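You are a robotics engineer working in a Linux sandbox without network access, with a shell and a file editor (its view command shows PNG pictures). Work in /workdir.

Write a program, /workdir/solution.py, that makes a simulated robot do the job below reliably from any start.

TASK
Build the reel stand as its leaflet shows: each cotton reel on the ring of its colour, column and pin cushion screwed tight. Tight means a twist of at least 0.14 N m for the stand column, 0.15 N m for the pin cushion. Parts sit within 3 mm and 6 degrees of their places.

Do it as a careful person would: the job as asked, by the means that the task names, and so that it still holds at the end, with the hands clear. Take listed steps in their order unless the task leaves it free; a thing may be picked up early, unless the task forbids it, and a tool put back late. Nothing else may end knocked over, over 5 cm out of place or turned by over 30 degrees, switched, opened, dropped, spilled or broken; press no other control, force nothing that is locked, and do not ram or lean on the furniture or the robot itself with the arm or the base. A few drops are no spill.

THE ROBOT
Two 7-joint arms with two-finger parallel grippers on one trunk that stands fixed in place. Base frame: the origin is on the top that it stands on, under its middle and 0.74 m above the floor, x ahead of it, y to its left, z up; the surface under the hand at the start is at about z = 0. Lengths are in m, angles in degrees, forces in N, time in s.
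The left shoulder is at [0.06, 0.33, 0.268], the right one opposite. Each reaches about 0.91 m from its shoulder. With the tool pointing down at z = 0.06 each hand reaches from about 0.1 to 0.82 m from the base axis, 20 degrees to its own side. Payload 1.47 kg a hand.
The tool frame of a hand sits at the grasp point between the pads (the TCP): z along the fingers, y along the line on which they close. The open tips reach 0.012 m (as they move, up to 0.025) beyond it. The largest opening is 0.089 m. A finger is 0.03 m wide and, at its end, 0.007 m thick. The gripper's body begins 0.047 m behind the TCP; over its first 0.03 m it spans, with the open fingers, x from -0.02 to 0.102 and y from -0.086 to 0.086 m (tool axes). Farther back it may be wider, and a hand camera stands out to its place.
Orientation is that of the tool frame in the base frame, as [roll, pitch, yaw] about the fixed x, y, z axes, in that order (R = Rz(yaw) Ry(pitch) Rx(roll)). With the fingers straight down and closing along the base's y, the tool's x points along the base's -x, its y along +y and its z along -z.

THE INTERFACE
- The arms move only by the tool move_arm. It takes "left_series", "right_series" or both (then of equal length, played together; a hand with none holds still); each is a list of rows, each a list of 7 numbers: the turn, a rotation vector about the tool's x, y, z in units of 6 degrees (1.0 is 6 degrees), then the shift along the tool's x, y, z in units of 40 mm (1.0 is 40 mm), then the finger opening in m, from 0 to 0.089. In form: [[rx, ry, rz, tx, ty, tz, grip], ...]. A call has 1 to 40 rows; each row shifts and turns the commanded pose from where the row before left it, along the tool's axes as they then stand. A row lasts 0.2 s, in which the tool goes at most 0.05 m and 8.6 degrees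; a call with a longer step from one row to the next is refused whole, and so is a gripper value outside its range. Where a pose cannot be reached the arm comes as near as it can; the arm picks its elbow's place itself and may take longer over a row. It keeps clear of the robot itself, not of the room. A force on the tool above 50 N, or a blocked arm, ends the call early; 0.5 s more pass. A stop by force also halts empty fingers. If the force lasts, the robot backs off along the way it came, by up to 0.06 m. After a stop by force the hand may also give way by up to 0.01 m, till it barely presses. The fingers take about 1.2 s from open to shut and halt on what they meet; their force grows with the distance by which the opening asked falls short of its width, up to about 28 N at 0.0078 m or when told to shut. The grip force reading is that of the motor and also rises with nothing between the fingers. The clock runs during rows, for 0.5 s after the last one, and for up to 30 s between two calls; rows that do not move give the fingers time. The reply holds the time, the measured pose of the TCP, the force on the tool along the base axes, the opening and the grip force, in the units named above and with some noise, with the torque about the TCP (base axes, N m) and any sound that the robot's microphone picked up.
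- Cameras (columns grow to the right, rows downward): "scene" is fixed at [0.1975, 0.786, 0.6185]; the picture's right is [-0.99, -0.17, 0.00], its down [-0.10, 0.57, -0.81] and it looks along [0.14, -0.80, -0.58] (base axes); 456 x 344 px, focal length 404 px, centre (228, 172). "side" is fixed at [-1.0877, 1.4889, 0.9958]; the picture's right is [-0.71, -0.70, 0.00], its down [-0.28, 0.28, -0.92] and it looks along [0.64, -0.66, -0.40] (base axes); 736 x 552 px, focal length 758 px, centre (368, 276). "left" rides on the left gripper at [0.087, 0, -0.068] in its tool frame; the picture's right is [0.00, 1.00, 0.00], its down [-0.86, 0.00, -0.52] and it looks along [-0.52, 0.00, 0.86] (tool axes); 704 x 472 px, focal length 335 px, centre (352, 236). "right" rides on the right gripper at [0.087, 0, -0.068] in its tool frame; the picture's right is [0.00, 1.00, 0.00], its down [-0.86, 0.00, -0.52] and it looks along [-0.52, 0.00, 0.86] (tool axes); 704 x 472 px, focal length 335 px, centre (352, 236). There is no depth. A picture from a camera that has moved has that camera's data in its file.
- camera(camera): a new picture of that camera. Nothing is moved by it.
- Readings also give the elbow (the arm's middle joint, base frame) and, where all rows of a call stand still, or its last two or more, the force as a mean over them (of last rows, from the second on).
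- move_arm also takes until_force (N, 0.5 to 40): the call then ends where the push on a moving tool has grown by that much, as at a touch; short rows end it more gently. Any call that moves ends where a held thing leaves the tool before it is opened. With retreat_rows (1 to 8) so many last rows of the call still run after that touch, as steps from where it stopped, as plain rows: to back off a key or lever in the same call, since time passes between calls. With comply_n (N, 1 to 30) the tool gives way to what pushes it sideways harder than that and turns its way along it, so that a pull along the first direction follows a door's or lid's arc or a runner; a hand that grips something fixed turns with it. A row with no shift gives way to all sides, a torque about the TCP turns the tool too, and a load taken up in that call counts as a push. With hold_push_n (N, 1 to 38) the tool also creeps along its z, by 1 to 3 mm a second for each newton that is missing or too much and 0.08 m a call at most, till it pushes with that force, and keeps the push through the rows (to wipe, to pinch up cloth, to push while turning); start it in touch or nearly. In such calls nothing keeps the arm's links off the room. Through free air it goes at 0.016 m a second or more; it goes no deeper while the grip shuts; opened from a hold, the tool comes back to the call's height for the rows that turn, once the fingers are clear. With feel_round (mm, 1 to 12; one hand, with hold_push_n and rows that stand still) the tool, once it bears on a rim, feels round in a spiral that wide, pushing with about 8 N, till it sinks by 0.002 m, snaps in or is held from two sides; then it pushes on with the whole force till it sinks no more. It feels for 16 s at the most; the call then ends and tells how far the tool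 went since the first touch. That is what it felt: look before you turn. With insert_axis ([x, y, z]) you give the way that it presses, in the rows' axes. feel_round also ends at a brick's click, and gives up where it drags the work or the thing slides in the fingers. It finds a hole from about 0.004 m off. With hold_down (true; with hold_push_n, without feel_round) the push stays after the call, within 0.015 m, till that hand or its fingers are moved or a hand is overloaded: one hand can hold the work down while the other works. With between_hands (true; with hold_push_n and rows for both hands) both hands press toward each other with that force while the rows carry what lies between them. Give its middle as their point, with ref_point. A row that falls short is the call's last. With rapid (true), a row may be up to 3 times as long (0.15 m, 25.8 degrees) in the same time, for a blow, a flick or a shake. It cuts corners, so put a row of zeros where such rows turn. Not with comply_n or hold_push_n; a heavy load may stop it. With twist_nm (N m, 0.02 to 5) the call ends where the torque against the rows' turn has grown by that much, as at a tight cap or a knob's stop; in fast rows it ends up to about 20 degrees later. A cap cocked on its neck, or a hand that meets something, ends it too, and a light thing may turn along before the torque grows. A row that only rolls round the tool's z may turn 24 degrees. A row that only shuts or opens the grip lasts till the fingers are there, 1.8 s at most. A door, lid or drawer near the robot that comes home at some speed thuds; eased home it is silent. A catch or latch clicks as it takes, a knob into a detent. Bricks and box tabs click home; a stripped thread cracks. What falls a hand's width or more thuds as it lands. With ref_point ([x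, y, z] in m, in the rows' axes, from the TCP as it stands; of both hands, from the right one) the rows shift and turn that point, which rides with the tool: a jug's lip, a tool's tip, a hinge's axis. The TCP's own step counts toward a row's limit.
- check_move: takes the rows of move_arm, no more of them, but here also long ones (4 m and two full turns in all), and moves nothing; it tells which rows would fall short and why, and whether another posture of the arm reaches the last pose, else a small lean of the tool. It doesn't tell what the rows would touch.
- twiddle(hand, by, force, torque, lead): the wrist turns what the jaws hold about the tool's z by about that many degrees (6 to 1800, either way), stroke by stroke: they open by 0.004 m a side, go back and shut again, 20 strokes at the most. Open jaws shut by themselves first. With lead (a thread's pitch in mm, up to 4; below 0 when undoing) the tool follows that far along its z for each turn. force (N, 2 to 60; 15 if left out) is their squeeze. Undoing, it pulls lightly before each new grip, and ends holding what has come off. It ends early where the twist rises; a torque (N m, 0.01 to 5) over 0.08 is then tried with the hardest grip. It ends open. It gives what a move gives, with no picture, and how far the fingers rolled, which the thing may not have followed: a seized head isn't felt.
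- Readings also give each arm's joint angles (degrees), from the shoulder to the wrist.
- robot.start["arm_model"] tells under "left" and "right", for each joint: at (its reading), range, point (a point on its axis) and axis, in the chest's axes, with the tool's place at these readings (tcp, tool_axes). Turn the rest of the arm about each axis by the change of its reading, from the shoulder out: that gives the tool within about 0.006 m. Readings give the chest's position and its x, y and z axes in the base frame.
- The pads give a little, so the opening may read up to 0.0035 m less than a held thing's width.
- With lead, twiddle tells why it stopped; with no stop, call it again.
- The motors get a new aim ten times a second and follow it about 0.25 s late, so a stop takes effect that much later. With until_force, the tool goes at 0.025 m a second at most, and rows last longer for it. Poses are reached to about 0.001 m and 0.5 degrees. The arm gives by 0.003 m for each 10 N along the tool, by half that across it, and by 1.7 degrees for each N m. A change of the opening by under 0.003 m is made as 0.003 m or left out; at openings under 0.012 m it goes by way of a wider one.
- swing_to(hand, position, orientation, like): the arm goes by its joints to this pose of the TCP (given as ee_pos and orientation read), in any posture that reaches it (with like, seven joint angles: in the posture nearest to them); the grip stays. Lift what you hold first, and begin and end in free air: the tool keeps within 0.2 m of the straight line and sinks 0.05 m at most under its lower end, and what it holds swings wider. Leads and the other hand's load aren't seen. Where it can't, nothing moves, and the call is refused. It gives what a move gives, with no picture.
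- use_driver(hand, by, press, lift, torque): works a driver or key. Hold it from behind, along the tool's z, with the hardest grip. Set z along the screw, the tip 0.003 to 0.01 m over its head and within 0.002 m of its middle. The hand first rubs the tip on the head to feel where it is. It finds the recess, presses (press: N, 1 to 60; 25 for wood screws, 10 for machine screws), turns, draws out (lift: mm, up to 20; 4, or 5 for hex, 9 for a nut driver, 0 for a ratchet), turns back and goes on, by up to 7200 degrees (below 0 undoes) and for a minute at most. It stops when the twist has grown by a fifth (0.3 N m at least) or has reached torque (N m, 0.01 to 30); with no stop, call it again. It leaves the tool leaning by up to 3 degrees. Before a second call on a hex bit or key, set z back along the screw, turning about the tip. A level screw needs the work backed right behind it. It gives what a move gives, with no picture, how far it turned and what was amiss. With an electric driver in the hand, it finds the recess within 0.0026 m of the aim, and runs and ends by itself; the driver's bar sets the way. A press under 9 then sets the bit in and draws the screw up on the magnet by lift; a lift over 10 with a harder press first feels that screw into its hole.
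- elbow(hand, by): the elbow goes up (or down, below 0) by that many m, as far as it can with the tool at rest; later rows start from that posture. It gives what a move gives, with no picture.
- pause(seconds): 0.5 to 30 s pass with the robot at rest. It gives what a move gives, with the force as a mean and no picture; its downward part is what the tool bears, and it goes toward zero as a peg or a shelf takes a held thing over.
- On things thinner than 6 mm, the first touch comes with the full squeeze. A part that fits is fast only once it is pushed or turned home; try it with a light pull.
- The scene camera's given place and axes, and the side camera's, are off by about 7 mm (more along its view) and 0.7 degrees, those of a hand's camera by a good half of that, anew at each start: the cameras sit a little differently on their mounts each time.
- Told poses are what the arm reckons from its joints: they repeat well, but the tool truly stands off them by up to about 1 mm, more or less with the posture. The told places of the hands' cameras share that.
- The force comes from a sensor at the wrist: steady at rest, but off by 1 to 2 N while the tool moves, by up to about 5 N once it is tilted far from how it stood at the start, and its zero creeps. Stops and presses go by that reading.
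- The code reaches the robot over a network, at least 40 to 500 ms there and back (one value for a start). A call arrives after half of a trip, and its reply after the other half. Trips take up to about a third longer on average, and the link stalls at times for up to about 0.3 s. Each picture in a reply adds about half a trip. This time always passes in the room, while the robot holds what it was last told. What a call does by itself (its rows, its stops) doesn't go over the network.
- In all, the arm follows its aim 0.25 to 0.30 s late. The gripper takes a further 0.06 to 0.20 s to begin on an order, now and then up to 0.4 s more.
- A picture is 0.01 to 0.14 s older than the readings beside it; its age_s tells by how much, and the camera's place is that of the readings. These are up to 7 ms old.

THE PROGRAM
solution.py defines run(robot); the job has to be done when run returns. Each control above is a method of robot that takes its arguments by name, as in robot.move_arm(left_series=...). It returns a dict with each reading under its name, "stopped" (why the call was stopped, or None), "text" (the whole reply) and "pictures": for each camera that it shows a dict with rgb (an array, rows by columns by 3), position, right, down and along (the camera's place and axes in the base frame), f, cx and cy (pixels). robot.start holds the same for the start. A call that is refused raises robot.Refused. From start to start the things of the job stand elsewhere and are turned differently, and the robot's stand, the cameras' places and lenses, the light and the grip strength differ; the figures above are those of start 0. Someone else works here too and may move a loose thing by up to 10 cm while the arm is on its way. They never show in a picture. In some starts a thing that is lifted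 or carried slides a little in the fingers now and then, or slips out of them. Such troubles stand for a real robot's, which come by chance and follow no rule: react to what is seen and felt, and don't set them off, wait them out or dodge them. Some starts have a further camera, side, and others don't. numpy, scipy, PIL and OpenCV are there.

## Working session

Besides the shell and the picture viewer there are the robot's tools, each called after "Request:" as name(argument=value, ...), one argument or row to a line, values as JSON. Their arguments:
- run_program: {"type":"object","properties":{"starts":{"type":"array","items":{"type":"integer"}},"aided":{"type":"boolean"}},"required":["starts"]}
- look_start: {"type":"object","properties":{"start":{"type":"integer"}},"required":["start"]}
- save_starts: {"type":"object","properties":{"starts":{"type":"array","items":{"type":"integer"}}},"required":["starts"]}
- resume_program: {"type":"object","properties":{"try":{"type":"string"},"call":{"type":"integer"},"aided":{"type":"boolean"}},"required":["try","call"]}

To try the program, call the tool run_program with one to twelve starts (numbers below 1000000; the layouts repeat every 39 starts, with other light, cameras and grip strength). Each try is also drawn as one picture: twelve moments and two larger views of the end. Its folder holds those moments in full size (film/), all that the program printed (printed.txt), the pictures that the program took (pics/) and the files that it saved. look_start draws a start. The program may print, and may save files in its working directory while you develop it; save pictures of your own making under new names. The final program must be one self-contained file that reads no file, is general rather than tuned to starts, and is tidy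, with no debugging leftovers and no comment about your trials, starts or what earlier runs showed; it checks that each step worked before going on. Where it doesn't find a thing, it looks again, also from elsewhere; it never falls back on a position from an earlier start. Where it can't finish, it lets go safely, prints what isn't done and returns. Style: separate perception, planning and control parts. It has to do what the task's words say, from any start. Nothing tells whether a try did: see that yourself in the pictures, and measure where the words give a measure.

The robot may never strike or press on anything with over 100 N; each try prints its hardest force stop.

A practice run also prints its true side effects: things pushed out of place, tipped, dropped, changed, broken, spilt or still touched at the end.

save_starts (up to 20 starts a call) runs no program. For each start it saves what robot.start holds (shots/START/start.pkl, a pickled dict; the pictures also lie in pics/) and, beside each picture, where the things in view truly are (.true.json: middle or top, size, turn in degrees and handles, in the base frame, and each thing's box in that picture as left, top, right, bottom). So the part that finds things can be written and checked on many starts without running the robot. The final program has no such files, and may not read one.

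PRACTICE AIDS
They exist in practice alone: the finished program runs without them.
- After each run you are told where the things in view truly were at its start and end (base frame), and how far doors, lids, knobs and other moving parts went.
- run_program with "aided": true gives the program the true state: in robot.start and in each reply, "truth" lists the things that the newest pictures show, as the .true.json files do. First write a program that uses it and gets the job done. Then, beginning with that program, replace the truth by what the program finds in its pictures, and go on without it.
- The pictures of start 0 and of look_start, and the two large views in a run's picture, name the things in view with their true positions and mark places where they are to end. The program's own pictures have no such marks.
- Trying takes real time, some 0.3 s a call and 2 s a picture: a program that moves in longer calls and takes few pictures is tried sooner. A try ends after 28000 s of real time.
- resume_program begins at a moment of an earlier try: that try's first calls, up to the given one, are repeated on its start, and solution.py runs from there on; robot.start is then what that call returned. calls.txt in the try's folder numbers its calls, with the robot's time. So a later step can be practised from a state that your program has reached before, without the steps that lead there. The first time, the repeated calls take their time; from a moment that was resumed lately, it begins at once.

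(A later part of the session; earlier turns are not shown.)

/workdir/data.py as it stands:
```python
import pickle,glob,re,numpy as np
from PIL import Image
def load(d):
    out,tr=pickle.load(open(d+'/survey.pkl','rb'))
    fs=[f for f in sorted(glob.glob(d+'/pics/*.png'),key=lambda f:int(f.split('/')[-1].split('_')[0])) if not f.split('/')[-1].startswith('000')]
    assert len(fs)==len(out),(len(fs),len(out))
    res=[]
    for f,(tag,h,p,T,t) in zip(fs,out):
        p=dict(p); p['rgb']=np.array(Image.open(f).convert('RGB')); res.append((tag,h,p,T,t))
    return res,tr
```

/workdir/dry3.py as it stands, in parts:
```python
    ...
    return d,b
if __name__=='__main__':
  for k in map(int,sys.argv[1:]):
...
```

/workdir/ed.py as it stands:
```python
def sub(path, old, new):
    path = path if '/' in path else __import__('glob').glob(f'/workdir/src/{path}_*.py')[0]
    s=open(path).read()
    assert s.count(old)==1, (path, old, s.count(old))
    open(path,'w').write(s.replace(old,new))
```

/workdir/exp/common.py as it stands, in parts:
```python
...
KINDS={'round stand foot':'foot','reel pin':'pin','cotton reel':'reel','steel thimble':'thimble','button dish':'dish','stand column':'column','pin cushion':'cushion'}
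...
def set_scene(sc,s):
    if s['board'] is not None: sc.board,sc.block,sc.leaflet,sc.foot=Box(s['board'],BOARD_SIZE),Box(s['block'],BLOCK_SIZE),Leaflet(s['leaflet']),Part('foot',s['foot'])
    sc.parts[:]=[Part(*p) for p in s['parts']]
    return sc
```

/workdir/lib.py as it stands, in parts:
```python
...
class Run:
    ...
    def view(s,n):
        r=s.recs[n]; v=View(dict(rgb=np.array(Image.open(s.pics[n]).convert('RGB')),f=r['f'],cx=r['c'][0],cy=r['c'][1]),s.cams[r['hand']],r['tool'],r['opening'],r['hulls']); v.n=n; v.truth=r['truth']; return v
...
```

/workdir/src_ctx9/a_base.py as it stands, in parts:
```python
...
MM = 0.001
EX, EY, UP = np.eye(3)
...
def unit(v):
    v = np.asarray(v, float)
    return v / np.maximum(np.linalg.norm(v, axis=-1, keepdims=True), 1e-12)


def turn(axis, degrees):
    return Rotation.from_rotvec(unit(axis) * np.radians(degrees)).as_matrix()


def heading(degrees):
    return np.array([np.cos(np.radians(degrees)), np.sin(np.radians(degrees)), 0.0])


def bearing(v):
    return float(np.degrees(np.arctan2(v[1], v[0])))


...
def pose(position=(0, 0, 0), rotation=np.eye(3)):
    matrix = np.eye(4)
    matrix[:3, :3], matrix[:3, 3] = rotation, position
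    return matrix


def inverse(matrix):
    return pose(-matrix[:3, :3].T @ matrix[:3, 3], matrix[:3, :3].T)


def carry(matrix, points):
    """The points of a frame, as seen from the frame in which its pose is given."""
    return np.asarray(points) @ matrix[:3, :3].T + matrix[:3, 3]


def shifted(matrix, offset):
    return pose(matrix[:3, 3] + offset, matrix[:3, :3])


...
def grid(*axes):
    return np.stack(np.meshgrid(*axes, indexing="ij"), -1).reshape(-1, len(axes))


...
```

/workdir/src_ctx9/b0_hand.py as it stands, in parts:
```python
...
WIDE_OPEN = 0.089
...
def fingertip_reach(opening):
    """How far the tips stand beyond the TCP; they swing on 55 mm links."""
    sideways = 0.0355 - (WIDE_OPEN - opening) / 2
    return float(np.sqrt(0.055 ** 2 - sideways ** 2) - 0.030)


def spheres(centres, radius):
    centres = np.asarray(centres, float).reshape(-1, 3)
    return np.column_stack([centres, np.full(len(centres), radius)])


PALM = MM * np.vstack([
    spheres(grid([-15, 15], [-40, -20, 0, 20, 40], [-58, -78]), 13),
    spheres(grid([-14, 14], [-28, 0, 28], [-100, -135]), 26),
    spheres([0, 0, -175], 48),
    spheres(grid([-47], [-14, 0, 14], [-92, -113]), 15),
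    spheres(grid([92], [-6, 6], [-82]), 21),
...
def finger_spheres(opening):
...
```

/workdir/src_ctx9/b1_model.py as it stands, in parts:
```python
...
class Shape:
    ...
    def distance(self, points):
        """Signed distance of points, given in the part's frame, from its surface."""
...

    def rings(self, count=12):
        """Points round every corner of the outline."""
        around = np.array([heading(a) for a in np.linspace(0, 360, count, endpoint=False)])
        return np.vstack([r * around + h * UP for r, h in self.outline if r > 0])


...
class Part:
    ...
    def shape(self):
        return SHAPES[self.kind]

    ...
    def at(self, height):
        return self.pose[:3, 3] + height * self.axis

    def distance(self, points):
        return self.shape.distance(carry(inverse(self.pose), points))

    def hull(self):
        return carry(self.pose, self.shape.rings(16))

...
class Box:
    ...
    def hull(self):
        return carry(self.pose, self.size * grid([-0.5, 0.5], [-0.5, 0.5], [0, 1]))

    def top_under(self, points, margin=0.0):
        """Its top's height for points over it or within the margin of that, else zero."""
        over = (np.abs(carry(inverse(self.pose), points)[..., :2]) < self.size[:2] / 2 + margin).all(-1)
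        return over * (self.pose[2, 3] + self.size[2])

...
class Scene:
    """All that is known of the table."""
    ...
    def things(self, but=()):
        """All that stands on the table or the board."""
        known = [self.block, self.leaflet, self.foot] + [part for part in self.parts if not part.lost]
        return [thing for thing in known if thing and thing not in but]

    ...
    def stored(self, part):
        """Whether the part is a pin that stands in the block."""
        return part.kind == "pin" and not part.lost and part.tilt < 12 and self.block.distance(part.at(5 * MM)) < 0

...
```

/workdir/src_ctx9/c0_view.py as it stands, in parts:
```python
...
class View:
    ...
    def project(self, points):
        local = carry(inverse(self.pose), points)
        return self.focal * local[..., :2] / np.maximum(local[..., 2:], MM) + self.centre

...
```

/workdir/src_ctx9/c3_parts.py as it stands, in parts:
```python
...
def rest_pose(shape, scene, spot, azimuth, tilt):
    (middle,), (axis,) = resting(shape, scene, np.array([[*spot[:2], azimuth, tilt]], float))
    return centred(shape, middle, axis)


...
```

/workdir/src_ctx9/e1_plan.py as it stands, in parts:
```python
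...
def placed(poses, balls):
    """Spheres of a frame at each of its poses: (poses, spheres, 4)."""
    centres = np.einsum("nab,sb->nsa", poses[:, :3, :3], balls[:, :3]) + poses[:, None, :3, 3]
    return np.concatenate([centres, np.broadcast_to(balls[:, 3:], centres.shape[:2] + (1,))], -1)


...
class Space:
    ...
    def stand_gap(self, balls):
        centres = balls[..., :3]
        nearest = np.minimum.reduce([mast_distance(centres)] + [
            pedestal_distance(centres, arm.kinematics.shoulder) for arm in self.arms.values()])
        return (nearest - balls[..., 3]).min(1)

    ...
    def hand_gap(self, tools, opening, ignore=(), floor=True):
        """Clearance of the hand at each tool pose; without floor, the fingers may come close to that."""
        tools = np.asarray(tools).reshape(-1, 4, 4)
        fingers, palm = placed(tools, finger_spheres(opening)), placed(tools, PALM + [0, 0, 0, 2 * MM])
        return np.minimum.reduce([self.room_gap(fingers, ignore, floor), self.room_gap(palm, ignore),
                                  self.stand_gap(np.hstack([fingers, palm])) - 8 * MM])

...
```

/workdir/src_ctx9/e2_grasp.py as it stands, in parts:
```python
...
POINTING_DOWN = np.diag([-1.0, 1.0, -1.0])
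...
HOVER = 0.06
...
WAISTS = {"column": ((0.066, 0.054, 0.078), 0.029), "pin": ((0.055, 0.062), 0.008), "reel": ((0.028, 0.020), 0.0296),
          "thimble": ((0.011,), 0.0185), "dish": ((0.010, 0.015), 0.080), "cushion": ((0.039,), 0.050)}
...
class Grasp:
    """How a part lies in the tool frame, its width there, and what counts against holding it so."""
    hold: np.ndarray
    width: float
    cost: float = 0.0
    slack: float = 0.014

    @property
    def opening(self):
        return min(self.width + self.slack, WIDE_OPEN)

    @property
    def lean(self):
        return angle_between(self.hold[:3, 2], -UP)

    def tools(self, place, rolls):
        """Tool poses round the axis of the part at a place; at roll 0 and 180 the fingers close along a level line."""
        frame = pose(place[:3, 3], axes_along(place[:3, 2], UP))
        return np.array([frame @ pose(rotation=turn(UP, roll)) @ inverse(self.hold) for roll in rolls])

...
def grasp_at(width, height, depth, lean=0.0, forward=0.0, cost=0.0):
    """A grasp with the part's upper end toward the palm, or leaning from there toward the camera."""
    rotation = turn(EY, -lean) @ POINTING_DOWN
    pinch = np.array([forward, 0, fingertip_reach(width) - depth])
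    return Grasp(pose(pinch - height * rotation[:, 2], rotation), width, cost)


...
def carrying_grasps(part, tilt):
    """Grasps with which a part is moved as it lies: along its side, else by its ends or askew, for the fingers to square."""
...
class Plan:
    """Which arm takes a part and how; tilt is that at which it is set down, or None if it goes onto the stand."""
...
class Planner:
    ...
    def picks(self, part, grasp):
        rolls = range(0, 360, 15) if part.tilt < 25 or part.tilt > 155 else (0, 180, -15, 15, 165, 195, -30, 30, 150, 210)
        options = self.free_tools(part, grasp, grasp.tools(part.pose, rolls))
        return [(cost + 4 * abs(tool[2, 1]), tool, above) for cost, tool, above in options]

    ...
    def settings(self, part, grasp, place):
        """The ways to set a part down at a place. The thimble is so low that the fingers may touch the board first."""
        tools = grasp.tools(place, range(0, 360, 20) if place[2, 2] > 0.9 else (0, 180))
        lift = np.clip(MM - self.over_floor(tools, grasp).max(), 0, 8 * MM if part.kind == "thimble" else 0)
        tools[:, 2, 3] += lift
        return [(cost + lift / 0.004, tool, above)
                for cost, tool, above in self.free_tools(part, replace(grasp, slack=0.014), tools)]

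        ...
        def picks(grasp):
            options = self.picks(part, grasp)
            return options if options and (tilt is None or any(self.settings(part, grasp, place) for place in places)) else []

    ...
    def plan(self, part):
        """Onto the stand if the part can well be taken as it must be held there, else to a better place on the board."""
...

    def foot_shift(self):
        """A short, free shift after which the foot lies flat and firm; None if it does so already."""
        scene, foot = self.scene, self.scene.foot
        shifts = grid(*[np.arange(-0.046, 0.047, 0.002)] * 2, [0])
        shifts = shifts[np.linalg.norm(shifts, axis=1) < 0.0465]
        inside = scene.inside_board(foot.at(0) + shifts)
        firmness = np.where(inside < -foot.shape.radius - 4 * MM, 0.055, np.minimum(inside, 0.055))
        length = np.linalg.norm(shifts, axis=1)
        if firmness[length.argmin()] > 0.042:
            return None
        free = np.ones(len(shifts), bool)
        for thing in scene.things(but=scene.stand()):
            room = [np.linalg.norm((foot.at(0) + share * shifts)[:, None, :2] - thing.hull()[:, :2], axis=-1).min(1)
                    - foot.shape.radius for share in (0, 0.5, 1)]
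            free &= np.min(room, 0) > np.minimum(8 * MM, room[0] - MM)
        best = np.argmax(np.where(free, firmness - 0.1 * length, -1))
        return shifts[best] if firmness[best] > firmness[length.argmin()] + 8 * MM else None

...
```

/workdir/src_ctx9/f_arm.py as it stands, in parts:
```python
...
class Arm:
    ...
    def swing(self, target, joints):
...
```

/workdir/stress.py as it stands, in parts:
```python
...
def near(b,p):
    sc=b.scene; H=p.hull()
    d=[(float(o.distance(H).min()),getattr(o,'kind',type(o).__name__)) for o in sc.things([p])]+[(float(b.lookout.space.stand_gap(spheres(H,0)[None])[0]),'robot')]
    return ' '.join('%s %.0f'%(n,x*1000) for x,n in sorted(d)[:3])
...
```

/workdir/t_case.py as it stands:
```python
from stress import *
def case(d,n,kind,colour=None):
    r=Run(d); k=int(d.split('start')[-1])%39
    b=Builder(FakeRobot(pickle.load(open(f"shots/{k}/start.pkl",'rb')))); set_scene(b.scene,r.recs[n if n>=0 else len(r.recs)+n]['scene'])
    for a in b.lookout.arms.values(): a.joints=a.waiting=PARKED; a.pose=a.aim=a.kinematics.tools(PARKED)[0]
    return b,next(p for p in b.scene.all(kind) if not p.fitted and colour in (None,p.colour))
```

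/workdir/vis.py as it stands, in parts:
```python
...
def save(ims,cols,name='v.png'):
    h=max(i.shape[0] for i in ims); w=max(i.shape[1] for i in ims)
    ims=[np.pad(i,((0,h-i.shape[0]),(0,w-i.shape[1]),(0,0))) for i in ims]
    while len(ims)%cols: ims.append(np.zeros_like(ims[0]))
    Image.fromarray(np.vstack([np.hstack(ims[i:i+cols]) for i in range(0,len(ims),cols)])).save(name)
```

View /workdir/runs/024_start597/film.png

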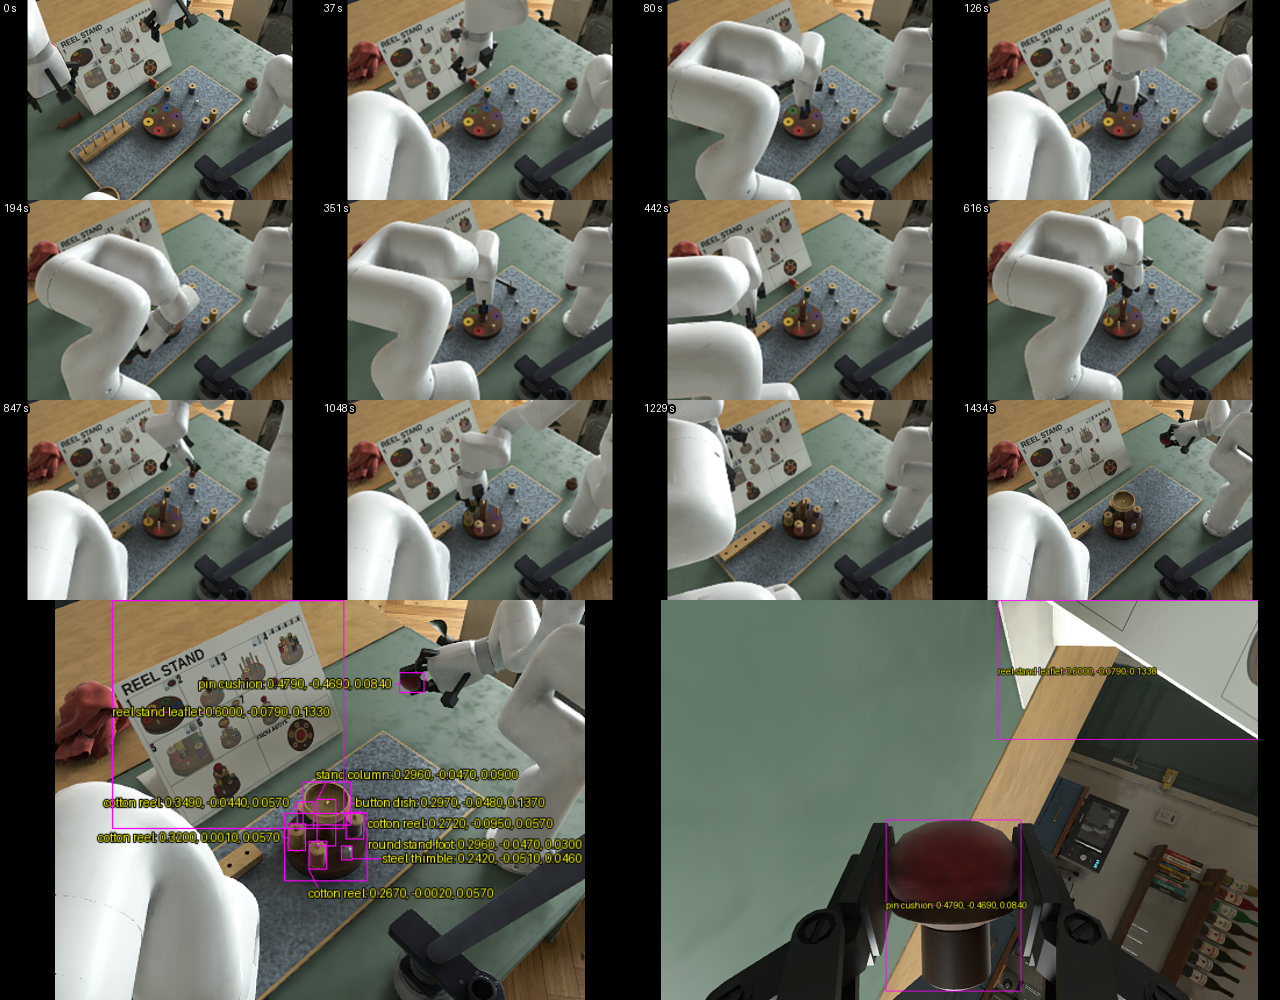

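```bash
cd /workdir && sed -n '152,168p' runs/024_start593/log.txt | cut -c1-220; echo; sed -n '172,212p' runs/024_start591/log.txt | cut -c1-200; grep -h "is_home.*False" runs/024_start*/log.txt | cut -c1-80; grep -h "press_home False" runs/024_start*/log.txt | cut -c1-100
```

```text
  777 c378 p85 foot [84] (304.7,-50.9,29.0) yaw 89.1 sup 0.73 n 223 err(-0.3,0.1,-1.0) tilt 0/0 
  777 c378 p85 onmate yellow reel [84] off (-0.0,-0.1,1.6) m 0.59 err(-0.6,0.8,1.6) tilt 0/0
  777 c378 p85 is_home yellow reel True
  785 c384 p87 find green reel [85, 86] (436.9,-223.6,30.7) m 0.61 err(-0.1,0.4,-0.3) tilt 0/0
  785 c384 p87 PLAN green reel (436.9,-223.6,30.7) t0 az0 -> (None, 'right', 'cost 0.7 lean 0 open 0.044') dt 0
  788 c387 p88 confirmed green reel err(-0.3,0.3,-0.4) tilt 0/0 m 0.56
  796 c390 p88 shut right (436.6,-223.6,58.2) op 0.0000
  797 c391 p88 RECOVER Setback('the fingers did not close on it as they should') ['mount', 'take', 'close_on']
  808 c399 p90 find green reel [88, 89] (418.7,-169.8,31.6) m 0.62 err(-0.3,-0.8,0.6) tilt 1/0
  814 c405 p92 find green reel [90, 91] (418.2,-169.6,30.9) m 0.63 err(-0.8,-0.6,-0.1) tilt 1/0
  814 c405 p92 PLAN green reel (418.2,-169.6,30.9) t0 az0 -> (None, 'right', 'cost 0.7 lean 0 open 0.044') dt 0
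  817 c408 p93 confirmed green reel err(-0.9,-0.7,-0.3) tilt 0/0 m 0.59
  824 c411 p93 shut right (417.9,-169.7,58.4) op 0.0300
  829 c415 p94 inhand green reel 93 shift (-0.1,-0.1,0.0) ang 0.3 m 0.51 err(-0.7,-0.4,0.1) tilt 0/0 | before err(-0.5,-0.3,0.1) tilt 0/0
  829 c415 p94 foot [93] (304.6,-50.8,29.0) yaw 89.1 sup 0.80 n 162 err(-0.4,0.2,-1.0) tilt 0/0 
  835 c418 p95 inhand green reel 94 shift (0.0,0.1,0.0) ang 0.2 m 0.49 err(-0.3,-0.9,-0.6) tilt 0/0 | before err(-0.5,-0.9,-0.6) tilt 0/0
  835 c418 p95 foot [94] (304.5,-51.0,29.0) yaw 89.1 sup 0.82 n 161 err(-0.5,0.0,-1.0) tilt 0/0 

  815 c412 p95 press_home True z over seat (0.6,1.4,-0.3)
  822 c417 p96 foot [95] (335.3,-18.0,29.0) yaw 1.5 sup 0.80 n 198 err(0.3,-0.0,-1.0) tilt 0/0 
  822 c417 p96 onmate blue reel [95] off (0.5,-0.1,2.8) m 0.63 err(0.0,-1.1,2.8) tilt 1/0
  822 c417 p96 is_home blue reel True
  840 c426 p98 find purple reel [96, 97] (496.9,57.8,23.2) m 0.65 err(-0.1,-0.2,0.2) tilt 61/63
  840 c426 p98 PLAN purple reel (496.9,57.8,23.2) t61 az3 -> (90, 'left', 'cost 2.4 lean 68 open 0.044') dt 7
  850 c429 p99 confirmed purple reel err(-0.1,-0.2,0.3) tilt 61/63 m 0.61
  857 c432 p99 shut left (501.5,57.9,41.2) op 0.0300
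  859 c433 p99 RECOVER Setback('there is no place to set it down') ['mount', 'set_down']
  868 c438 p100 inhand purple reel 99 shift (0.4,0.0,0.0) ang 0.1 m 0.49 err(-0.5,-0.9,0.7) tilt 61/62 | before err(-0.2,-0.6,0.8) tilt 61/62
  874 c440 p100   reply left ['until_force'] (304.7,149.3,50.3) op 0.0300 F [0.  0.1 0.9] stopped in row 11 (left hand): TOUCH
  886 c450 p102 find purple reel [100, 101] (306.0,151.0,23.2) m 0.74 err(-0.0,-0.0,0.2) tilt 91/90
  886 c450 p102 PLAN purple reel (306.0,151.0,23.2) t91 az-135 -> (0, 'left', 'cost 3.0 lean 37 open 0.044') dt 1
  897 c454 p103 confirmed purple reel err(-0.0,0.0,0.3) tilt 91/90 m 0.62
  904 c457 p103 shut left (300.1,145.1,36.8) op 0.0300
  912 c463 p104 inhand purple reel 103 shift (1.0,-0.1,0.1) ang 0.1 m 0.36 err(-0.0,0.8,-0.4) tilt 0/179 | before err(-0.3,0.1,0.3) tilt 0/179
  919 c465 p104   reply left ['until_force'] (303.9,157.3,40.0) op 0.0300 F [0.1 0.1 0.7] stopped in row 10 (left hand): TOUCH
  930 c475 p106 find purple reel [104, 105] (299.0,144.2,30.9) m 0.70 err(0.0,0.2,-0.1) tilt 1/180
  930 c475 p106 PLAN purple reel (299.0,144.2,30.9) t0 az0 -> (None, 'left', 'cost 0.9 lean 0 open 0.044') dt 0
  933 c478 p107 confirmed purple reel err(0.0,0.2,-0.1) tilt 0/180 m 0.65
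  940 c481 p107 shut left (298.7,144.4,58.3) op 0.0300
  948 c486 p108 inhand purple reel 107 shift (0.3,-0.0,0.1) ang 0.4 m 0.57 err(0.0,0.4,-0.2) tilt 0/180 | before err(0.2,0.6,-0.1) tilt 0/180
  948 c486 p108 foot [107] (335.5,-17.9,29.0) yaw 1.6 sup 0.80 n 119 err(0.5,0.1,-1.0) tilt 0/0 
  952 c489 p109 inhand purple reel 108 shift (0.0,-0.1,0.0) ang 0.2 m 0.60 err(0.1,-0.3,-0.3) tilt 0/180 | before err(0.1,-0.2,-0.3) tilt 0/180
  952 c489 p109 foot [108] (335.5,-17.9,29.0) yaw 1.6 sup 0.84 n 118 err(0.5,0.1,-1.0) tilt 0/0 
  964 c492 p109   reply left ['until_force'] (309.3,-64.9,84.3) op 0.0300 F [-0.1  0.1  1.2] stopped in row 6 (left hand): TOUCH
  964 c492 p109 press_home True z over seat (-0.8,0.1,-0.2)
  971 c497 p110 foot [109] (335.4,-17.7,29.0) yaw 1.5 sup 0.74 n 189 err(0.4,0.3,-1.0) tilt 0/0 
  971 c497 p110 onmate purple reel [109] off (-0.8,-0.1,0.5) m 0.70 err(-0.1,-0.3,0.5) tilt 1/180
  971 c497 p110 is_home purple reel True
  977 c503 p112 find thimble [110, 111] (172.1,-148.3,10.8) m 0.43 err(0.1,-0.3,-0.2) tilt 131/130
  977 c503 p112 PLAN thimble (172.1,-148.3,10.8) t131 az174 -> (90, 'left', 'cost 3.8 lean 110 open 0.033') dt 2
  983 c506 p113 confirmed thimble err(0.1,-0.3,-0.1) tilt 131/130 m 0.39
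  990 c509 p113 shut left (164.7,-147.7,29.1) op 0.0185
  992 c512 p113 REFUSED left {'hand': '', 'position': [0.334, -0.183, 0.098], 'orientation': '', 'like': [76.718, 25.918, -10.72, 108.634, -22.124, 39.978, 83.7]} the robot refused an order (it found 
  992 c513 p113 REFUSED left {'hand': '', 'position': [0.172, -0.158, 0.082], 'orientation': '', 'like': [77.4, 16.8, -0.4, 121.9, 0.8, 40.1, -13.6]} the robot refused an order (it found no way there;
  992 c514 p113 REFUSED left {'hand': '', 'position': [0.384, -0.183, 0.138], 'orientation': '', 'like': [72.109, 25.725, -10.651, 102.172, -19.212, 44.659, 75.682]} the robot refused an order (it fou
  992 c515 p113 REFUSED left {'hand': '', 'position': [0.334, -0.183, 0.148], 'orientation': '', 'like': [76.703, 21.246, -10.214, 106.601, -20.921, 46.41, 81.138]} the robot refused an order (it foun
  992 c515 p113 RECOVER Setback('there is no free way for the arm') ['mount', 'set_down', 'approach', 'travel']
 1004 c521 p114 inhand thimble 113 shift (-0.0,0.0,-0.0) ang 0.0 m 0.38 err(-0.2,-0.0,-0.3) tilt 90/89 | before err(-0.2,0.0,-0.3) tilt 90/89
 1010 c523 p114   reply left ['until_force'] (333.6,-183.7,38.1) op 0.0185 F [0.  0.2 0.8] stopped in row 10 (left hand): TOUCH
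  594 c241 p59 is_home pin for the green ring False
  661 c276 p68 is_home pin for the blue ring False
 1078 c479 p113 is_home thimble False
  424 c175 p39 is_home pin for the red ring False
  481 c212 p48 is_home pin for the yellow ring False
  543 c250 p57 is_home pin for the green ring False
  694 c340 p78 is_home red reel False
  492 c220 p51 is_home pin for the green ring False
  602 c283 p66 is_home pin for the purple ring False
  356 c144 p35 is_home pin for the red ring False
  410 c180 p44 is_home pin for the yellow ring False
  467 c216 p53 is_home pin for the green ring False
  410 c178 p41 is_home pin for the yellow ring False
  470 c214 p50 is_home pin for the green ring False
  565 c275 p65 is_home pin for the purple ring False
  397 c170 p41 is_home pin for the yellow ring False
  452 c208 p50 is_home pin for the green ring False
 1023 c513 p114 is_home thimble False
  400 c170 p41 is_home pin for the yellow ring False
  514 c236 p56 is_home pin for the blue ring False
  487 c171 p41 is_home pin for the yellow ring False
  559 c207 p50 is_home pin for the green ring False
  635 c243 p59 is_home pin for the blue ring False
  365 c143 p35 is_home pin for the red ring False
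  468 c206 p50 is_home pin for the green ring False
  624 c296 p71 is_home red reel False
  968 c465 p105 is_home purple reel False
  359 c144 p35 is_home pin for the red ring False
  420 c182 p44 is_home pin for the yellow ring False
  480 c219 p53 is_home pin for the green ring False
  538 c256 p62 is_home pin for the blue ring False
  472 c195 p45 is_home pin for the yellow ring False
  540 c233 p54 is_home pin for the green ring False
  668 c304 p69 is_home pin for the purple ring False
 1027 c540 p121 press_home False z over seat (0.0,-0.3,10.4)
 1033 c545 p122 press_home False z over seat (-0.1,0.0,12.0)
  706 c276 p67 press_home False z over seat (0.7,-1.4,17.3)
 1058 c520 p118 press_home False z over seat (0.5,0.9,15.8)
```

```bash
cd /workdir && cat exp/common.py; ls exp; cat ed.py; cat vis.py | head -40
```

```text
# ---- development helpers
import pickle, json, re, time as _time, traceback
np.set_printoptions(precision=4, suppress=True, linewidth=160)
KINDS={'round stand foot':'foot','reel pin':'pin','cotton reel':'reel','steel thimble':'thimble','button dish':'dish','stand column':'column','pin cushion':'cushion'}
def note(arm):
    return [l for l in arm.reply['text'].split('\n') if not re.match(r'(left|right)[_ ]|chest|time',l)]
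def true_part(t,azimuth=None):
    k=KINDS[t['name']]; c=np.array(t['centre'])
    az=t['yaw'] if azimuth is None else azimuth
    a=heading(az)*np.sin(np.radians(t['tilt']))+UP*np.cos(np.radians(t['tilt']))
    R=axes_along(a,heading(t['yaw']+90))
    return Part(k,pose(c-a*t['size'][2]/2,R))
def true_scene(things):
    sc=Scene()
    sc.parts=[true_part(t) for t in things if t['name'] in KINDS]
    sc.foot=sc.all('foot')[0]; sc.parts.remove(sc.foot)
    pins=sorted(sc.all('pin'),key=lambda p:p.pose[1,3]); mid=pins[2].pose[:3,3]; d=unit(pins[-1].pose[:3,3]-pins[0].pose[:3,3])
    R=turn(UP,bearing(d)-90)
    sc.block=Box(pose([mid[0],mid[1],0.009],R),BLOCK_SIZE)
    sc.board=Box(pose(mid*[1,1,0]-R@[0.075,0.205,0],R),BOARD_SIZE)
    lf=[t for t in things if 'leaflet' in t['name']]
    if lf:
        R2=turn(UP,lf[0]['yaw']+90); sc.leaflet=Leaflet(pose(np.array(lf[0]['centre'])*[1,1,0]-R2@[0.0965,0,0],R2))
    else: sc.leaflet=Leaflet(pose(carry(sc.board.pose,[0.165,-0.03,0])))
    return sc
def scene_state(sc):
    return dict(board=sc.board and sc.board.pose,block=sc.block and sc.block.pose,leaflet=sc.leaflet and sc.leaflet.pose,foot=sc.foot and sc.foot.pose,parts=[(p.kind,p.pose,p.colour,p.fitted) for p in sc.parts])
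def set_scene(sc,s):
    if s['board'] is not None: sc.board,sc.block,sc.leaflet,sc.foot=Box(s['board'],BOARD_SIZE),Box(s['block'],BLOCK_SIZE),Leaflet(s['leaflet']),Part('foot',s['foot'])
    sc.parts[:]=[Part(*p) for p in s['parts']]
    return sc
common.py
drop.py
drop2.py
e1.py
e2.py
e3.py
e4.py
e5.py
e6.py
e7.py
log.py
def sub(path, old, new):
    path = path if '/' in path else __import__('glob').glob(f'/workdir/src/{path}_*.py')[0]
    s=open(path).read()
    assert s.count(old)==1, (path, old, s.count(old))
    open(path,'w').write(s.replace(old,new))
import numpy as np, cv2, pickle, glob
from PIL import Image
from dev0 import *
def camR(p): return np.array([p['right'],p['down'],p['along']]).T
def proj(p,X):
    d=(np.asarray(X)-p['position'])@camR(p); return d[...,:2]/d[...,2:]*p['f']+[p['cx'],p['cy']]
def ortho(p,o,u,v,ur,vr,res,grid=0.01,lab=2,gain=1.0):
    U,V=np.meshgrid(np.arange(ur[0],ur[1],res),np.arange(vr[1],vr[0],-res))
    uv=proj(p,np.array(o)+U[...,None]*np.array(u)+V[...,None]*np.array(v)).astype(np.float32)-0.5
    im=cv2.remap(p['rgb'],uv[...,0],uv[...,1],cv2.INTER_CUBIC)
    im=(255*(im/255.)**(1/gain)).astype(np.uint8)
    ov=im.copy()
    for k in range(int(np.ceil(ur[0]/grid)),int(ur[1]/grid)+1):
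        x=int(round((k*grid-ur[0])/res)); cv2.line(ov,(x,0),(x,im.shape[0]),(0,255,255),1)
    for k in range(int(np.ceil(vr[0]/grid)),int(vr[1]/grid)+1):
        y=int(round((vr[1]-k*grid)/res)); cv2.line(ov,(0,y),(im.shape[1],y),(0,255,255),1)
    im=cv2.addWeighted(im,0.75,ov,0.25,0)
    for k in range(int(np.ceil(ur[0]/grid)),int(ur[1]/grid)+1):
        if k%lab==0: cv2.putText(im,str(int(round(k*grid*1000))),(int((k*grid-ur[0])/res)-8,12),0,0.35,(255,255,0),1)
    for k in range(int(np.ceil(vr[0]/grid)),int(vr[1]/grid)+1):
        if k%lab==0: cv2.putText(im,str(int(round(k*grid*1000))),(0,int((vr[1]-k*grid)/res)+4),0,0.35,(255,255,0),1)
    return im
def save(ims,cols,name='v.png'):
    h=max(i.shape[0] for i in ims); w=max(i.shape[1] for i in ims)
    ims=[np.pad(i,((0,h-i.shape[0]),(0,w-i.shape[1]),(0,0))) for i in ims]
    while len(ims)%cols: ims.append(np.zeros_like(ims[0]))
    Image.fromarray(np.vstack([np.hstack(ims[i:i+cols]) for i in range(0,len(ims),cols)])).save(name)
```

```bash
cd /workdir && cat > a_edit.py <<'EOF'
from ed import sub
sub('d', '''        """Low for postures with the elbow up and the wrist not flipped, far from joint limits and singularities."""''',
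 '''        """Low for postures with the elbow up, far from joint limits and singularities."""''')
sub('d', ''' + 10 * ((abs(joints[:, 4]) > 0.9) & (joints[:, 5] < 0.26))''', '''

    @staticmethod
    def flipped(joints):
        """Postures with the wrist bent backward, to which the robot does not swing."""
        return (abs(joints[:, 4]) > 0.9) & (joints[:, 5] < 0.26)''')
sub('e1', '''            reached &= gap > 8 * MM
''', '''            reached &= (gap > 8 * MM) & ~kinematics.flipped(joints)
''')
sub('e2', '''        return next(filter(None, (self.reach(arm, self.settings(part, grasp, place), most=3) for place in places)), None)
''', '''        """The first of the places at which the part can be set down with ease, else the least awkward one."""
        reaches = []
        for reach in filter(None, (self.reach(arm, self.settings(part, grasp, place), most=3) for place in places)):
            reaches.append(reach)
            if reach.cost < grasp.cost + 4:
                break
        return min(reaches, key=lambda reach: reach.cost, default=None)
''')
sub('e2', '''            tools = tools[tools[:, 2, 2] < -0.4]
            gaps = self.space.hand_gap(tools, width + 0.014, [part], floor=False)
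''', '''            gaps = self.space.hand_gap(tools, width + 0.014, [part], floor=False) - (tools[:, 2, 2] > -0.4)
''')
EOF
python3 a_edit.py; grep -n "def trouble" -A8 src/e2_grasp.py; export OMP_NUM_THREADS=1 OPENBLAS_NUM_THREADS=1; cat > t_tmp.py <<'EOF'
from t_case import *
for d in ['024_start601','023_start505','023_start508','023_start512','023_start520','023_start516']:
    r=Run(d); rec=r.recs[-1]; sc=set_scene(Scene(),rec['scene'])
    print(d,len(r.recs),'foot',sc.foot.middle,'block',sc.block.pose[:3,3])
    for p in sc.parts:
        if not p.fitted and not sc.stored(p) and (p.kind=='pin' or sc.foot.distance(p.hull()).min()<0.01): print('   ',p.name,p.middle,round(p.tilt),round(bearing(p.axis)),'rel',p.middle-sc.foot.middle, 'truth',[(t['centre'],t['tilt']) for t in rec['truth'] if KINDS.get(t['name'])==p.kind and np.linalg.norm(t['centre']-p.middle)<0.03])
EOF
python3 t_tmp.py
```

```text
269:        def trouble(place):
270-            tools = np.concatenate([grasp_at(width, height, -0.01, lean).tools(place, (0, 180)) for lean in (-45, 45)])
271-            gaps = self.space.hand_gap(tools, width + 0.014, [part], floor=False) - (tools[:, 2, 2] > -0.4)
272-            found = [self.space.postures(arm, [tools[gaps.argmax()]]) for arm in self.space.arms.values()]
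273-            return (max(0, 0.02 - gaps.max()) / 0.01) ** 2 + min(each[1] if each else 9 for each in found)
274-
275-        if part.kind == "pin":
276-            ledges = sorted(self.ledges(part), key=lambda place: trouble(place) + separation(place, part.pose)[0] / 0.3)
277-            return list(islice((place for place in ledges[:12] if self.seating_from(part, place)), 4))
024_start601 85 foot [ 0.3243 -0.1218  0.029 ] block [0.3784 0.1351 0.009 ]
    pin for the blue ring [ 0.2847 -0.0894  0.0393] 90 -130 rel [-0.0396  0.0325  0.0103] truth [([0.285, -0.089, 0.039], 90)]
023_start505 108 foot [ 0.2513 -0.0133  0.029 ] block [0.3853 0.2078 0.009 ]
    pin for the blue ring [0.2237 0.0038 0.0391] 90 -162 rel [-0.0276  0.017   0.0101] truth [([0.223, 0.004, 0.039], 90), ([0.211, 0.022, 0.053], 0)]
023_start508 118 foot [ 0.3399 -0.12    0.029 ] block [0.4166 0.0851 0.009 ]
    pin for the red ring [ 0.4087 -0.0687  0.0129] 90 -61 rel [ 0.0688  0.0512 -0.0161] truth [([0.409, -0.069, 0.013], 90)]
023_start512 118 foot [0.2916 0.0461 0.029 ] block [0.4356 0.0939 0.009 ]
    pin for the red ring [0.4297 0.2859 0.0084] 90 90 rel [ 0.1381  0.2398 -0.0206] truth []
023_start520 131 foot [0.3373 0.0046 0.029 ] block [0.411  0.2102 0.009 ]
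    green reel [0.3744 0.0146 0.0601] 51 86 rel [0.0371 0.01   0.0311] truth [([0.374, 0.014, 0.06], 50)]
023_start516 80 foot [ 0.3529 -0.0094  0.029 ] block [0.4271 0.1965 0.009 ]
    pin for the yellow ring [0.4882 0.2452 0.0123] 91 -90 rel [ 0.1353  0.2545 -0.0167] truth []
```

```bash
cd /workdir && cat > a_edit.py <<'EOF'
from ed import sub
sub('b1', '''    def rings(self, count=12):
        """Points round every corner of the outline."""
        around = np.array([heading(a) for a in np.linspace(0, 360, count, endpoint=False)])
        return np.vstack([r * around + h * UP for r, h in self.outline if r > 0])
''', '''    def rings(self, count=12, spacing=1.0):
        """Points round every corner of the outline, and round its long stretches at the spacing."""
        around = np.array([heading(a) for a in np.linspace(0, 360, count, endpoint=False)])
        stations = np.vstack([np.linspace(corner, corner + run, int(np.linalg.norm(run) / spacing) + 1, endpoint=False)
                              for corner, run in zip(self.outline, self.runs)])
        return np.vstack([r * around + h * UP for r, h in stations if r > 0])
''')
sub('e2', '''    cost: float
    tilt: float = None
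''', '''    cost: float
    tilt: float = None
    shift: np.ndarray = None
''')
sub('e2', '''    def foot_shift(self):
''', '''    def shoves(self, part):
        """Level shifts that are free for the part and leave it more room, the best first, each with its cost."""
        scene, skin = self.scene, carry(part.pose, part.shape.rings(8, 8 * MM))
        others, runs, options = scene.things(but=[part]), np.arange(0, 0.15, 0.005), []
        for azimuth in range(0, 360, 10):
            shifts = runs[:, None] * heading(azimuth)
            points = skin + shifts[:, None]
            gaps = np.min([thing.distance(points + 2 * MM * UP).min(1) for thing in others + [scene.board]], 0)
            floor = scene.floor(part.middle + shifts, 8 * MM)
            free = np.logical_and.accumulate((gaps > min(gaps[0], 0) - 1.5 * MM) & (np.roll(floor, 2) > floor[0] - 0.012))
            level = points * [1, 1, 0] + 0.02 * UP
            room = np.min([thing.distance(level).min(1) for thing in others]
                          + [self.space.stand_gap(spheres(level, 0.06).reshape(len(runs), -1, 4))], 0)
            gain = np.where(free, np.minimum(room, 0.04) - min(room[0], 0.04) - 0.08 * runs, -1)
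            gain += free * 0.02 * (floor < floor[0] - 0.012)
            if gain.max() > 3 * MM:
                options.append((-gain.max() / 0.01, shifts[gain.argmax()]))
        return sorted(options, key=lambda option: option[0])

    def pushers(self, part, shift):
        """Free poses of the shut hand just behind the part, from which it can push it by the shift."""
        way, balls, lowest = unit(shift), finger_spheres(0), part.hull()[:, 2].min()
        leans = [(0, 0)] + list(grid([20, 38], range(0, 360, 45)))
        tools = np.array([pose(rotation=turn(heading(bearing(way) + toward), lean) @ turn(UP, bearing(way) + yaw) @ POINTING_DOWN)
                          for lean, toward in leans for yaw in range(0, 360, 90)])
        tools[:, :3, 3] = part.middle - fingertip_reach(0) * tools[:, :3, 2]
        tips, backs = placed(tools, balls), np.arange(0.08, -0.001, -0.002)
        height = max(lowest, self.scene.board.top_under(part.middle + backs[:, None] * -way, 0.02).max()) + 1.5 * MM
        tools[:, 2, 3] += height - (tips[..., 2] - tips[..., 3]).min(1)
        tips = placed(tools, balls)
        apart = (part.distance(tips[:, None, :, :3] - backs[:, None, None] * way) - tips[:, None, :, 3]).min(-1)
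        tools[:, :3, 3] -= backs[np.maximum(0, (apart < 3 * MM).argmax(1) - 1), None] * way
        costs = 3 * (1 + tools[:, 2, 2]) + 0.5 * np.abs(tools[:, :3, 0] @ way)
        gaps = np.where(apart.min(1) < -MM, 1.0, -1)
        offsets = [share * shift for share in np.linspace(0, 1, 7)] + [
            share * shift + rise * UP for share in (0, 1) for rise in (0.02, 0.04, HOVER)]
        for offset, opening in [(offset, 0) for offset in offsets] + [(HOVER * UP, WIDE_OPEN), (HOVER * UP + shift, WIDE_OPEN)]:
            tools, costs, gaps = tools[gaps > 0.7 * MM], costs[gaps > 0.7 * MM], gaps[gaps > 0.7 * MM]
            if len(tools):
                gaps = np.minimum(gaps, self.space.hand_gap(tools + pose(offset) - pose(), opening, [part], floor=False))
        return [(cost + (max(0, 0.006 - gap) / 0.004) ** 2, tool, shifted(tool, HOVER * UP))
                for cost, gap, tool in zip(costs, gaps, tools) if gap > 0.7 * MM]

    def plan_push(self, part):
        """How to shove a part that is hard to take into the open."""
        plans = []
        for cost, shift in self.shoves(part):
            if plans and min(plan.cost for plan in plans) < cost + 1.5:
                break
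            options = self.pushers(part, shift)
            plans += [Plan(arm, None, reach, cost + reach.cost, shift=shift) for arm in self.space.arms.values()
                      for reach in [self.reach(arm, options)] if reach]
        return min(plans, key=lambda plan: plan.cost, default=None)

    def foot_shift(self):
''')
EOF
python3 a_edit.py; export OMP_NUM_THREADS=1 OPENBLAS_NUM_THREADS=1; cat > t_push.py <<'EOF'
from t_case import *
def show(b,p,n=3):
    for i in range(n):
        t=time.time(); sh=b.planner.shoves(p); pl=b.planner.plan_push(p)
        print('   ',p.name,p.middle,round(p.tilt),near(b,p),'shoves',len(sh),[(round(bearing(s)),round(np.linalg.norm(s)*1000)) for c,s in sh[:4]],'->',pl and (pl.arm.name,'cost %.1f reach %.1f'%(pl.cost,pl.reach.cost),round(bearing(pl.shift)),round(np.linalg.norm(pl.shift)*1000),'z',pl.reach.tool[:3,2].round(2)),'%.0fs'%(time.time()-t))
        if not pl: return False
        p.pose=rest_pose(p.shape,b.scene,p.middle+pl.shift,bearing(p.axis),90 if p.tilt>25 else 0)
        if b.scene.foot.distance(p.hull()).min()<0.003 and b.scene.floor(p.middle)<0.02:
            d=unit((p.middle-b.scene.foot.middle)*[1,1,0])
            for k in range(60):
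                q=replace(p,pose=shifted(p.pose,k*MM*d)); 
                if np.linalg.norm((carry(q.pose,q.shape.rings(8,0.005))-b.scene.foot.middle)[:,:2],axis=1).min()>0.077: break
            p.pose=rest_pose(p.shape,b.scene,q.middle,bearing(p.axis),90)
        pl=b.planner.plan(p); print('       then',p.middle,near(b,p),pl and (pl.tilt,pl.arm.name,'%.1f %.1f'%(pl.cost,pl.reach.cost)))
        if pl: return True
if __name__=='__main__':
  for d,kind,c in [('024_start601','pin','blue'),('023_start505','pin','blue'),('023_start508','pin','red'),('023_start520','reel','green')]:
    print(d); show(*case(d,-1,kind,c))
EOF
python3 t_push.py
```

```text
024_start601
    pin for the blue ring [ 0.2847 -0.0894  0.0393] 90 foot 0 pin 4 pin 33 shoves 0 [] -> None 1s
023_start505
    pin for the blue ring [0.2237 0.0038 0.0391] 90 foot 0 column 8 pin 14 shoves 0 [] -> None 1s
023_start508
    pin for the red ring [ 0.4087 -0.0687  0.0129] 90 foot 8 Box 21 pin 27 shoves 18 [(-20, 55), (130, 135), (120, 145), (-10, 55)] -> ('right', 'cost -0.8 reach 1.7', 130, 135, 'z', array([-0.26, -0.22, -0.94])) 1s
       then [0.3219 0.0347 0.013 ] foot 42 Box 55 pin 74 (90, 'right', '4.3 2.0')
023_start520
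    green reel [0.3744 0.0146 0.0601] 51 reel -2 foot -0 pin 0 shoves 0 [] -> None 1s
```

```bash
cd /workdir && cat > a_edit.py <<'EOF'
from ed import sub
sub('e2', '''            floor = scene.floor(part.middle + shifts, 8 * MM)
            free = np.logical_and.accumulate((gaps > min(gaps[0], 0) - 1.5 * MM) & (np.roll(floor, 2) > floor[0] - 0.012))
''', '''            fallen = scene.floor(part.middle + shifts - 0.012 * heading(azimuth)) < scene.floor(part.middle) - 0.012
            free = np.logical_and.accumulate((gaps > min(gaps[0], 0) - 1.5 * MM) & (np.cumsum(fallen) < 2))
''')
sub('e2', '''            gain += free * 0.02 * (floor < floor[0] - 0.012)
''', '''            gain += 0.02 * (free & fallen)
''')
EOF
python3 a_edit.py; export OMP_NUM_THREADS=1 OPENBLAS_NUM_THREADS=1; python3 t_push.py; cat > t_tmp.py <<'EOF'
from lib import *
ims=[]
for d,ns in [('024_start601',[-1,-2]),('023_start505',[-1,-2]),('023_start520',[-1,-2])]:
    r=Run(d); sc=r.scene(len(r.recs)-1)
    for n in ns:
        v=r.view(len(r.recs)+n); c=v.project(sc.foot.at(0.05)); k=1.1
        ims.append(cv2.warpAffine(v.rgb,np.array([[k,0,200-k*c[0]],[0,k,200-k*c[1]]]),(400,400)))
save([ims[i] for i in (0,2,4,1,3,5)],3)
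EOF
python3 t_tmp.py
```

```text
024_start601
    pin for the blue ring [ 0.2847 -0.0894  0.0393] 90 foot 0 pin 4 pin 33 shoves 21 [(130, 40), (120, 40), (160, 40), (140, 35)] -> ('right', 'cost -1.5 reach 1.8', 170, 40, 'z', array([-0.06, -0.34, -0.94])) 2s
       then [ 0.2453 -0.0824  0.013 ] foot 7 pin 39 column 67 (90, 'left', '11.7 6.7')
023_start505
    pin for the blue ring [0.2237 0.0038 0.0391] 90 foot 0 column 8 pin 14 shoves 7 [(180, 60), (-170, 60), (-160, 65), (-150, 65)] -> None 1s
023_start508
    pin for the red ring [ 0.4087 -0.0687  0.0129] 90 foot 8 Box 21 pin 27 shoves 18 [(-20, 55), (130, 135), (120, 145), (-10, 55)] -> ('right', 'cost -0.8 reach 1.7', 130, 135, 'z', array([-0.26, -0.22, -0.94])) 1s
       then [0.3219 0.0347 0.013 ] foot 42 Box 55 pin 74 (90, 'right', '4.3 2.0')
023_start520
    green reel [0.3744 0.0146 0.0601] 51 reel -2 foot -0 pin 0 shoves 0 [] -> None 1s
```

View /workdir/v.png

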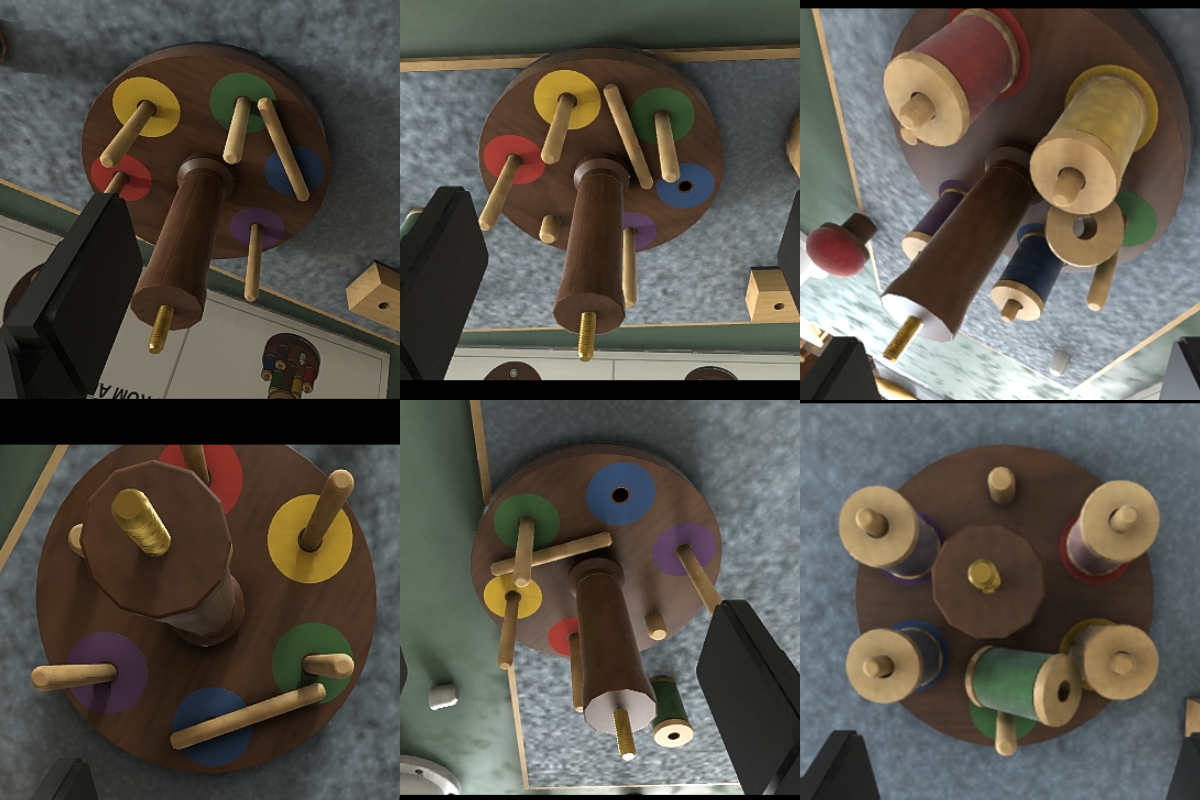

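```bash
cd /workdir && export OMP_NUM_THREADS=1 OPENBLAS_NUM_THREADS=1; cat > t_tmp.py <<'EOF'
from t_case import *
for d,kind,c in [('023_start505','pin','blue'),('024_start601','pin','blue'),('023_start520','reel','green')]:
    b,p=case(d,-1,kind,c); pl=b.planner; sc=b.scene
    print(d,'ends',[(np.linalg.norm((p.at(h)-sc.foot.middle)[:2])*1000).round() for h in (0,p.shape.height)])
    gs=carrying_grasps(p,90); res=[(g,pl.picks(p,g)) for g in gs]; print(len(gs),sum(bool(o) for g,o in res))
    # wider family
    out=[]
    w=WAISTS[kind][1]
    for h in np.linspace(0,p.shape.height,19):
        for lean in range(-150,151,10):
            for depth in (0.005,0.002):
                for fw in (0,-0.009,0.009,0.012,-0.012):
                    g=replace(grasp_at(w,h,depth,lean,fw),slack=0.005)
                    if (p.shape.distance(carry(inverse(g.hold), PALM[:, :3])) - PALM[:, 3]).min()<0.003: continue
                    o=pl.picks(p,g)
                    if o: out.append((round(h*1000),lean,depth,fw,round(min(x[0] for x in o),1)))
    print(len(out),sorted(out,key=lambda x:x[-1])[:14])
EOF
timeout 560 python3 t_tmp.py
```

```text
023_start505 ends [np.float64(29.0), np.float64(62.0)]
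1960 0
0 []
024_start601 ends [np.float64(62.0), np.float64(63.0)]
1960 0
4 [(0, 140, 0.002, -0.012, np.float64(3.1)), (0, 150, 0.002, -0.012, np.float64(3.2)), (4, 150, 0.002, -0.012, np.float64(3.2)), (8, 150, 0.002, -0.012, np.float64(3.2))]
023_start520 ends [np.float64(37.0), np.float64(47.0)]
1352 16
960 [(37, -10, 0.002, -0.012, np.float64(2.0)), (39, -10, 0.005, -0.012, np.float64(2.0)), (39, -10, 0.002, -0.012, np.float64(2.0)), (42, -20, 0.002, -0.012, np.float64(2.0)), (42, -10, 0.005, -0.012, np.float64(2.0)), (44, -30, 0.002, -0.012, np.float64(2.0)), (44, -20, 0.005, -0.012, np.float64(2.1)), (44, -20, 0.002, -0.012, np.float64(2.1)), (39, -20, 0.002, -0.012, np.float64(2.2)), (42, -10, 0.002, -0.012, np.float64(2.2)), (34, 0, 0.005, -0.012, np.float64(2.3)), (39, 0, 0.002, -0.012, np.float64(2.3)), (42, -20, 0.005, -0.012, np.float64(2.3)), (44, -10, 0.005, -0.012, np.float64(2.3))]
```

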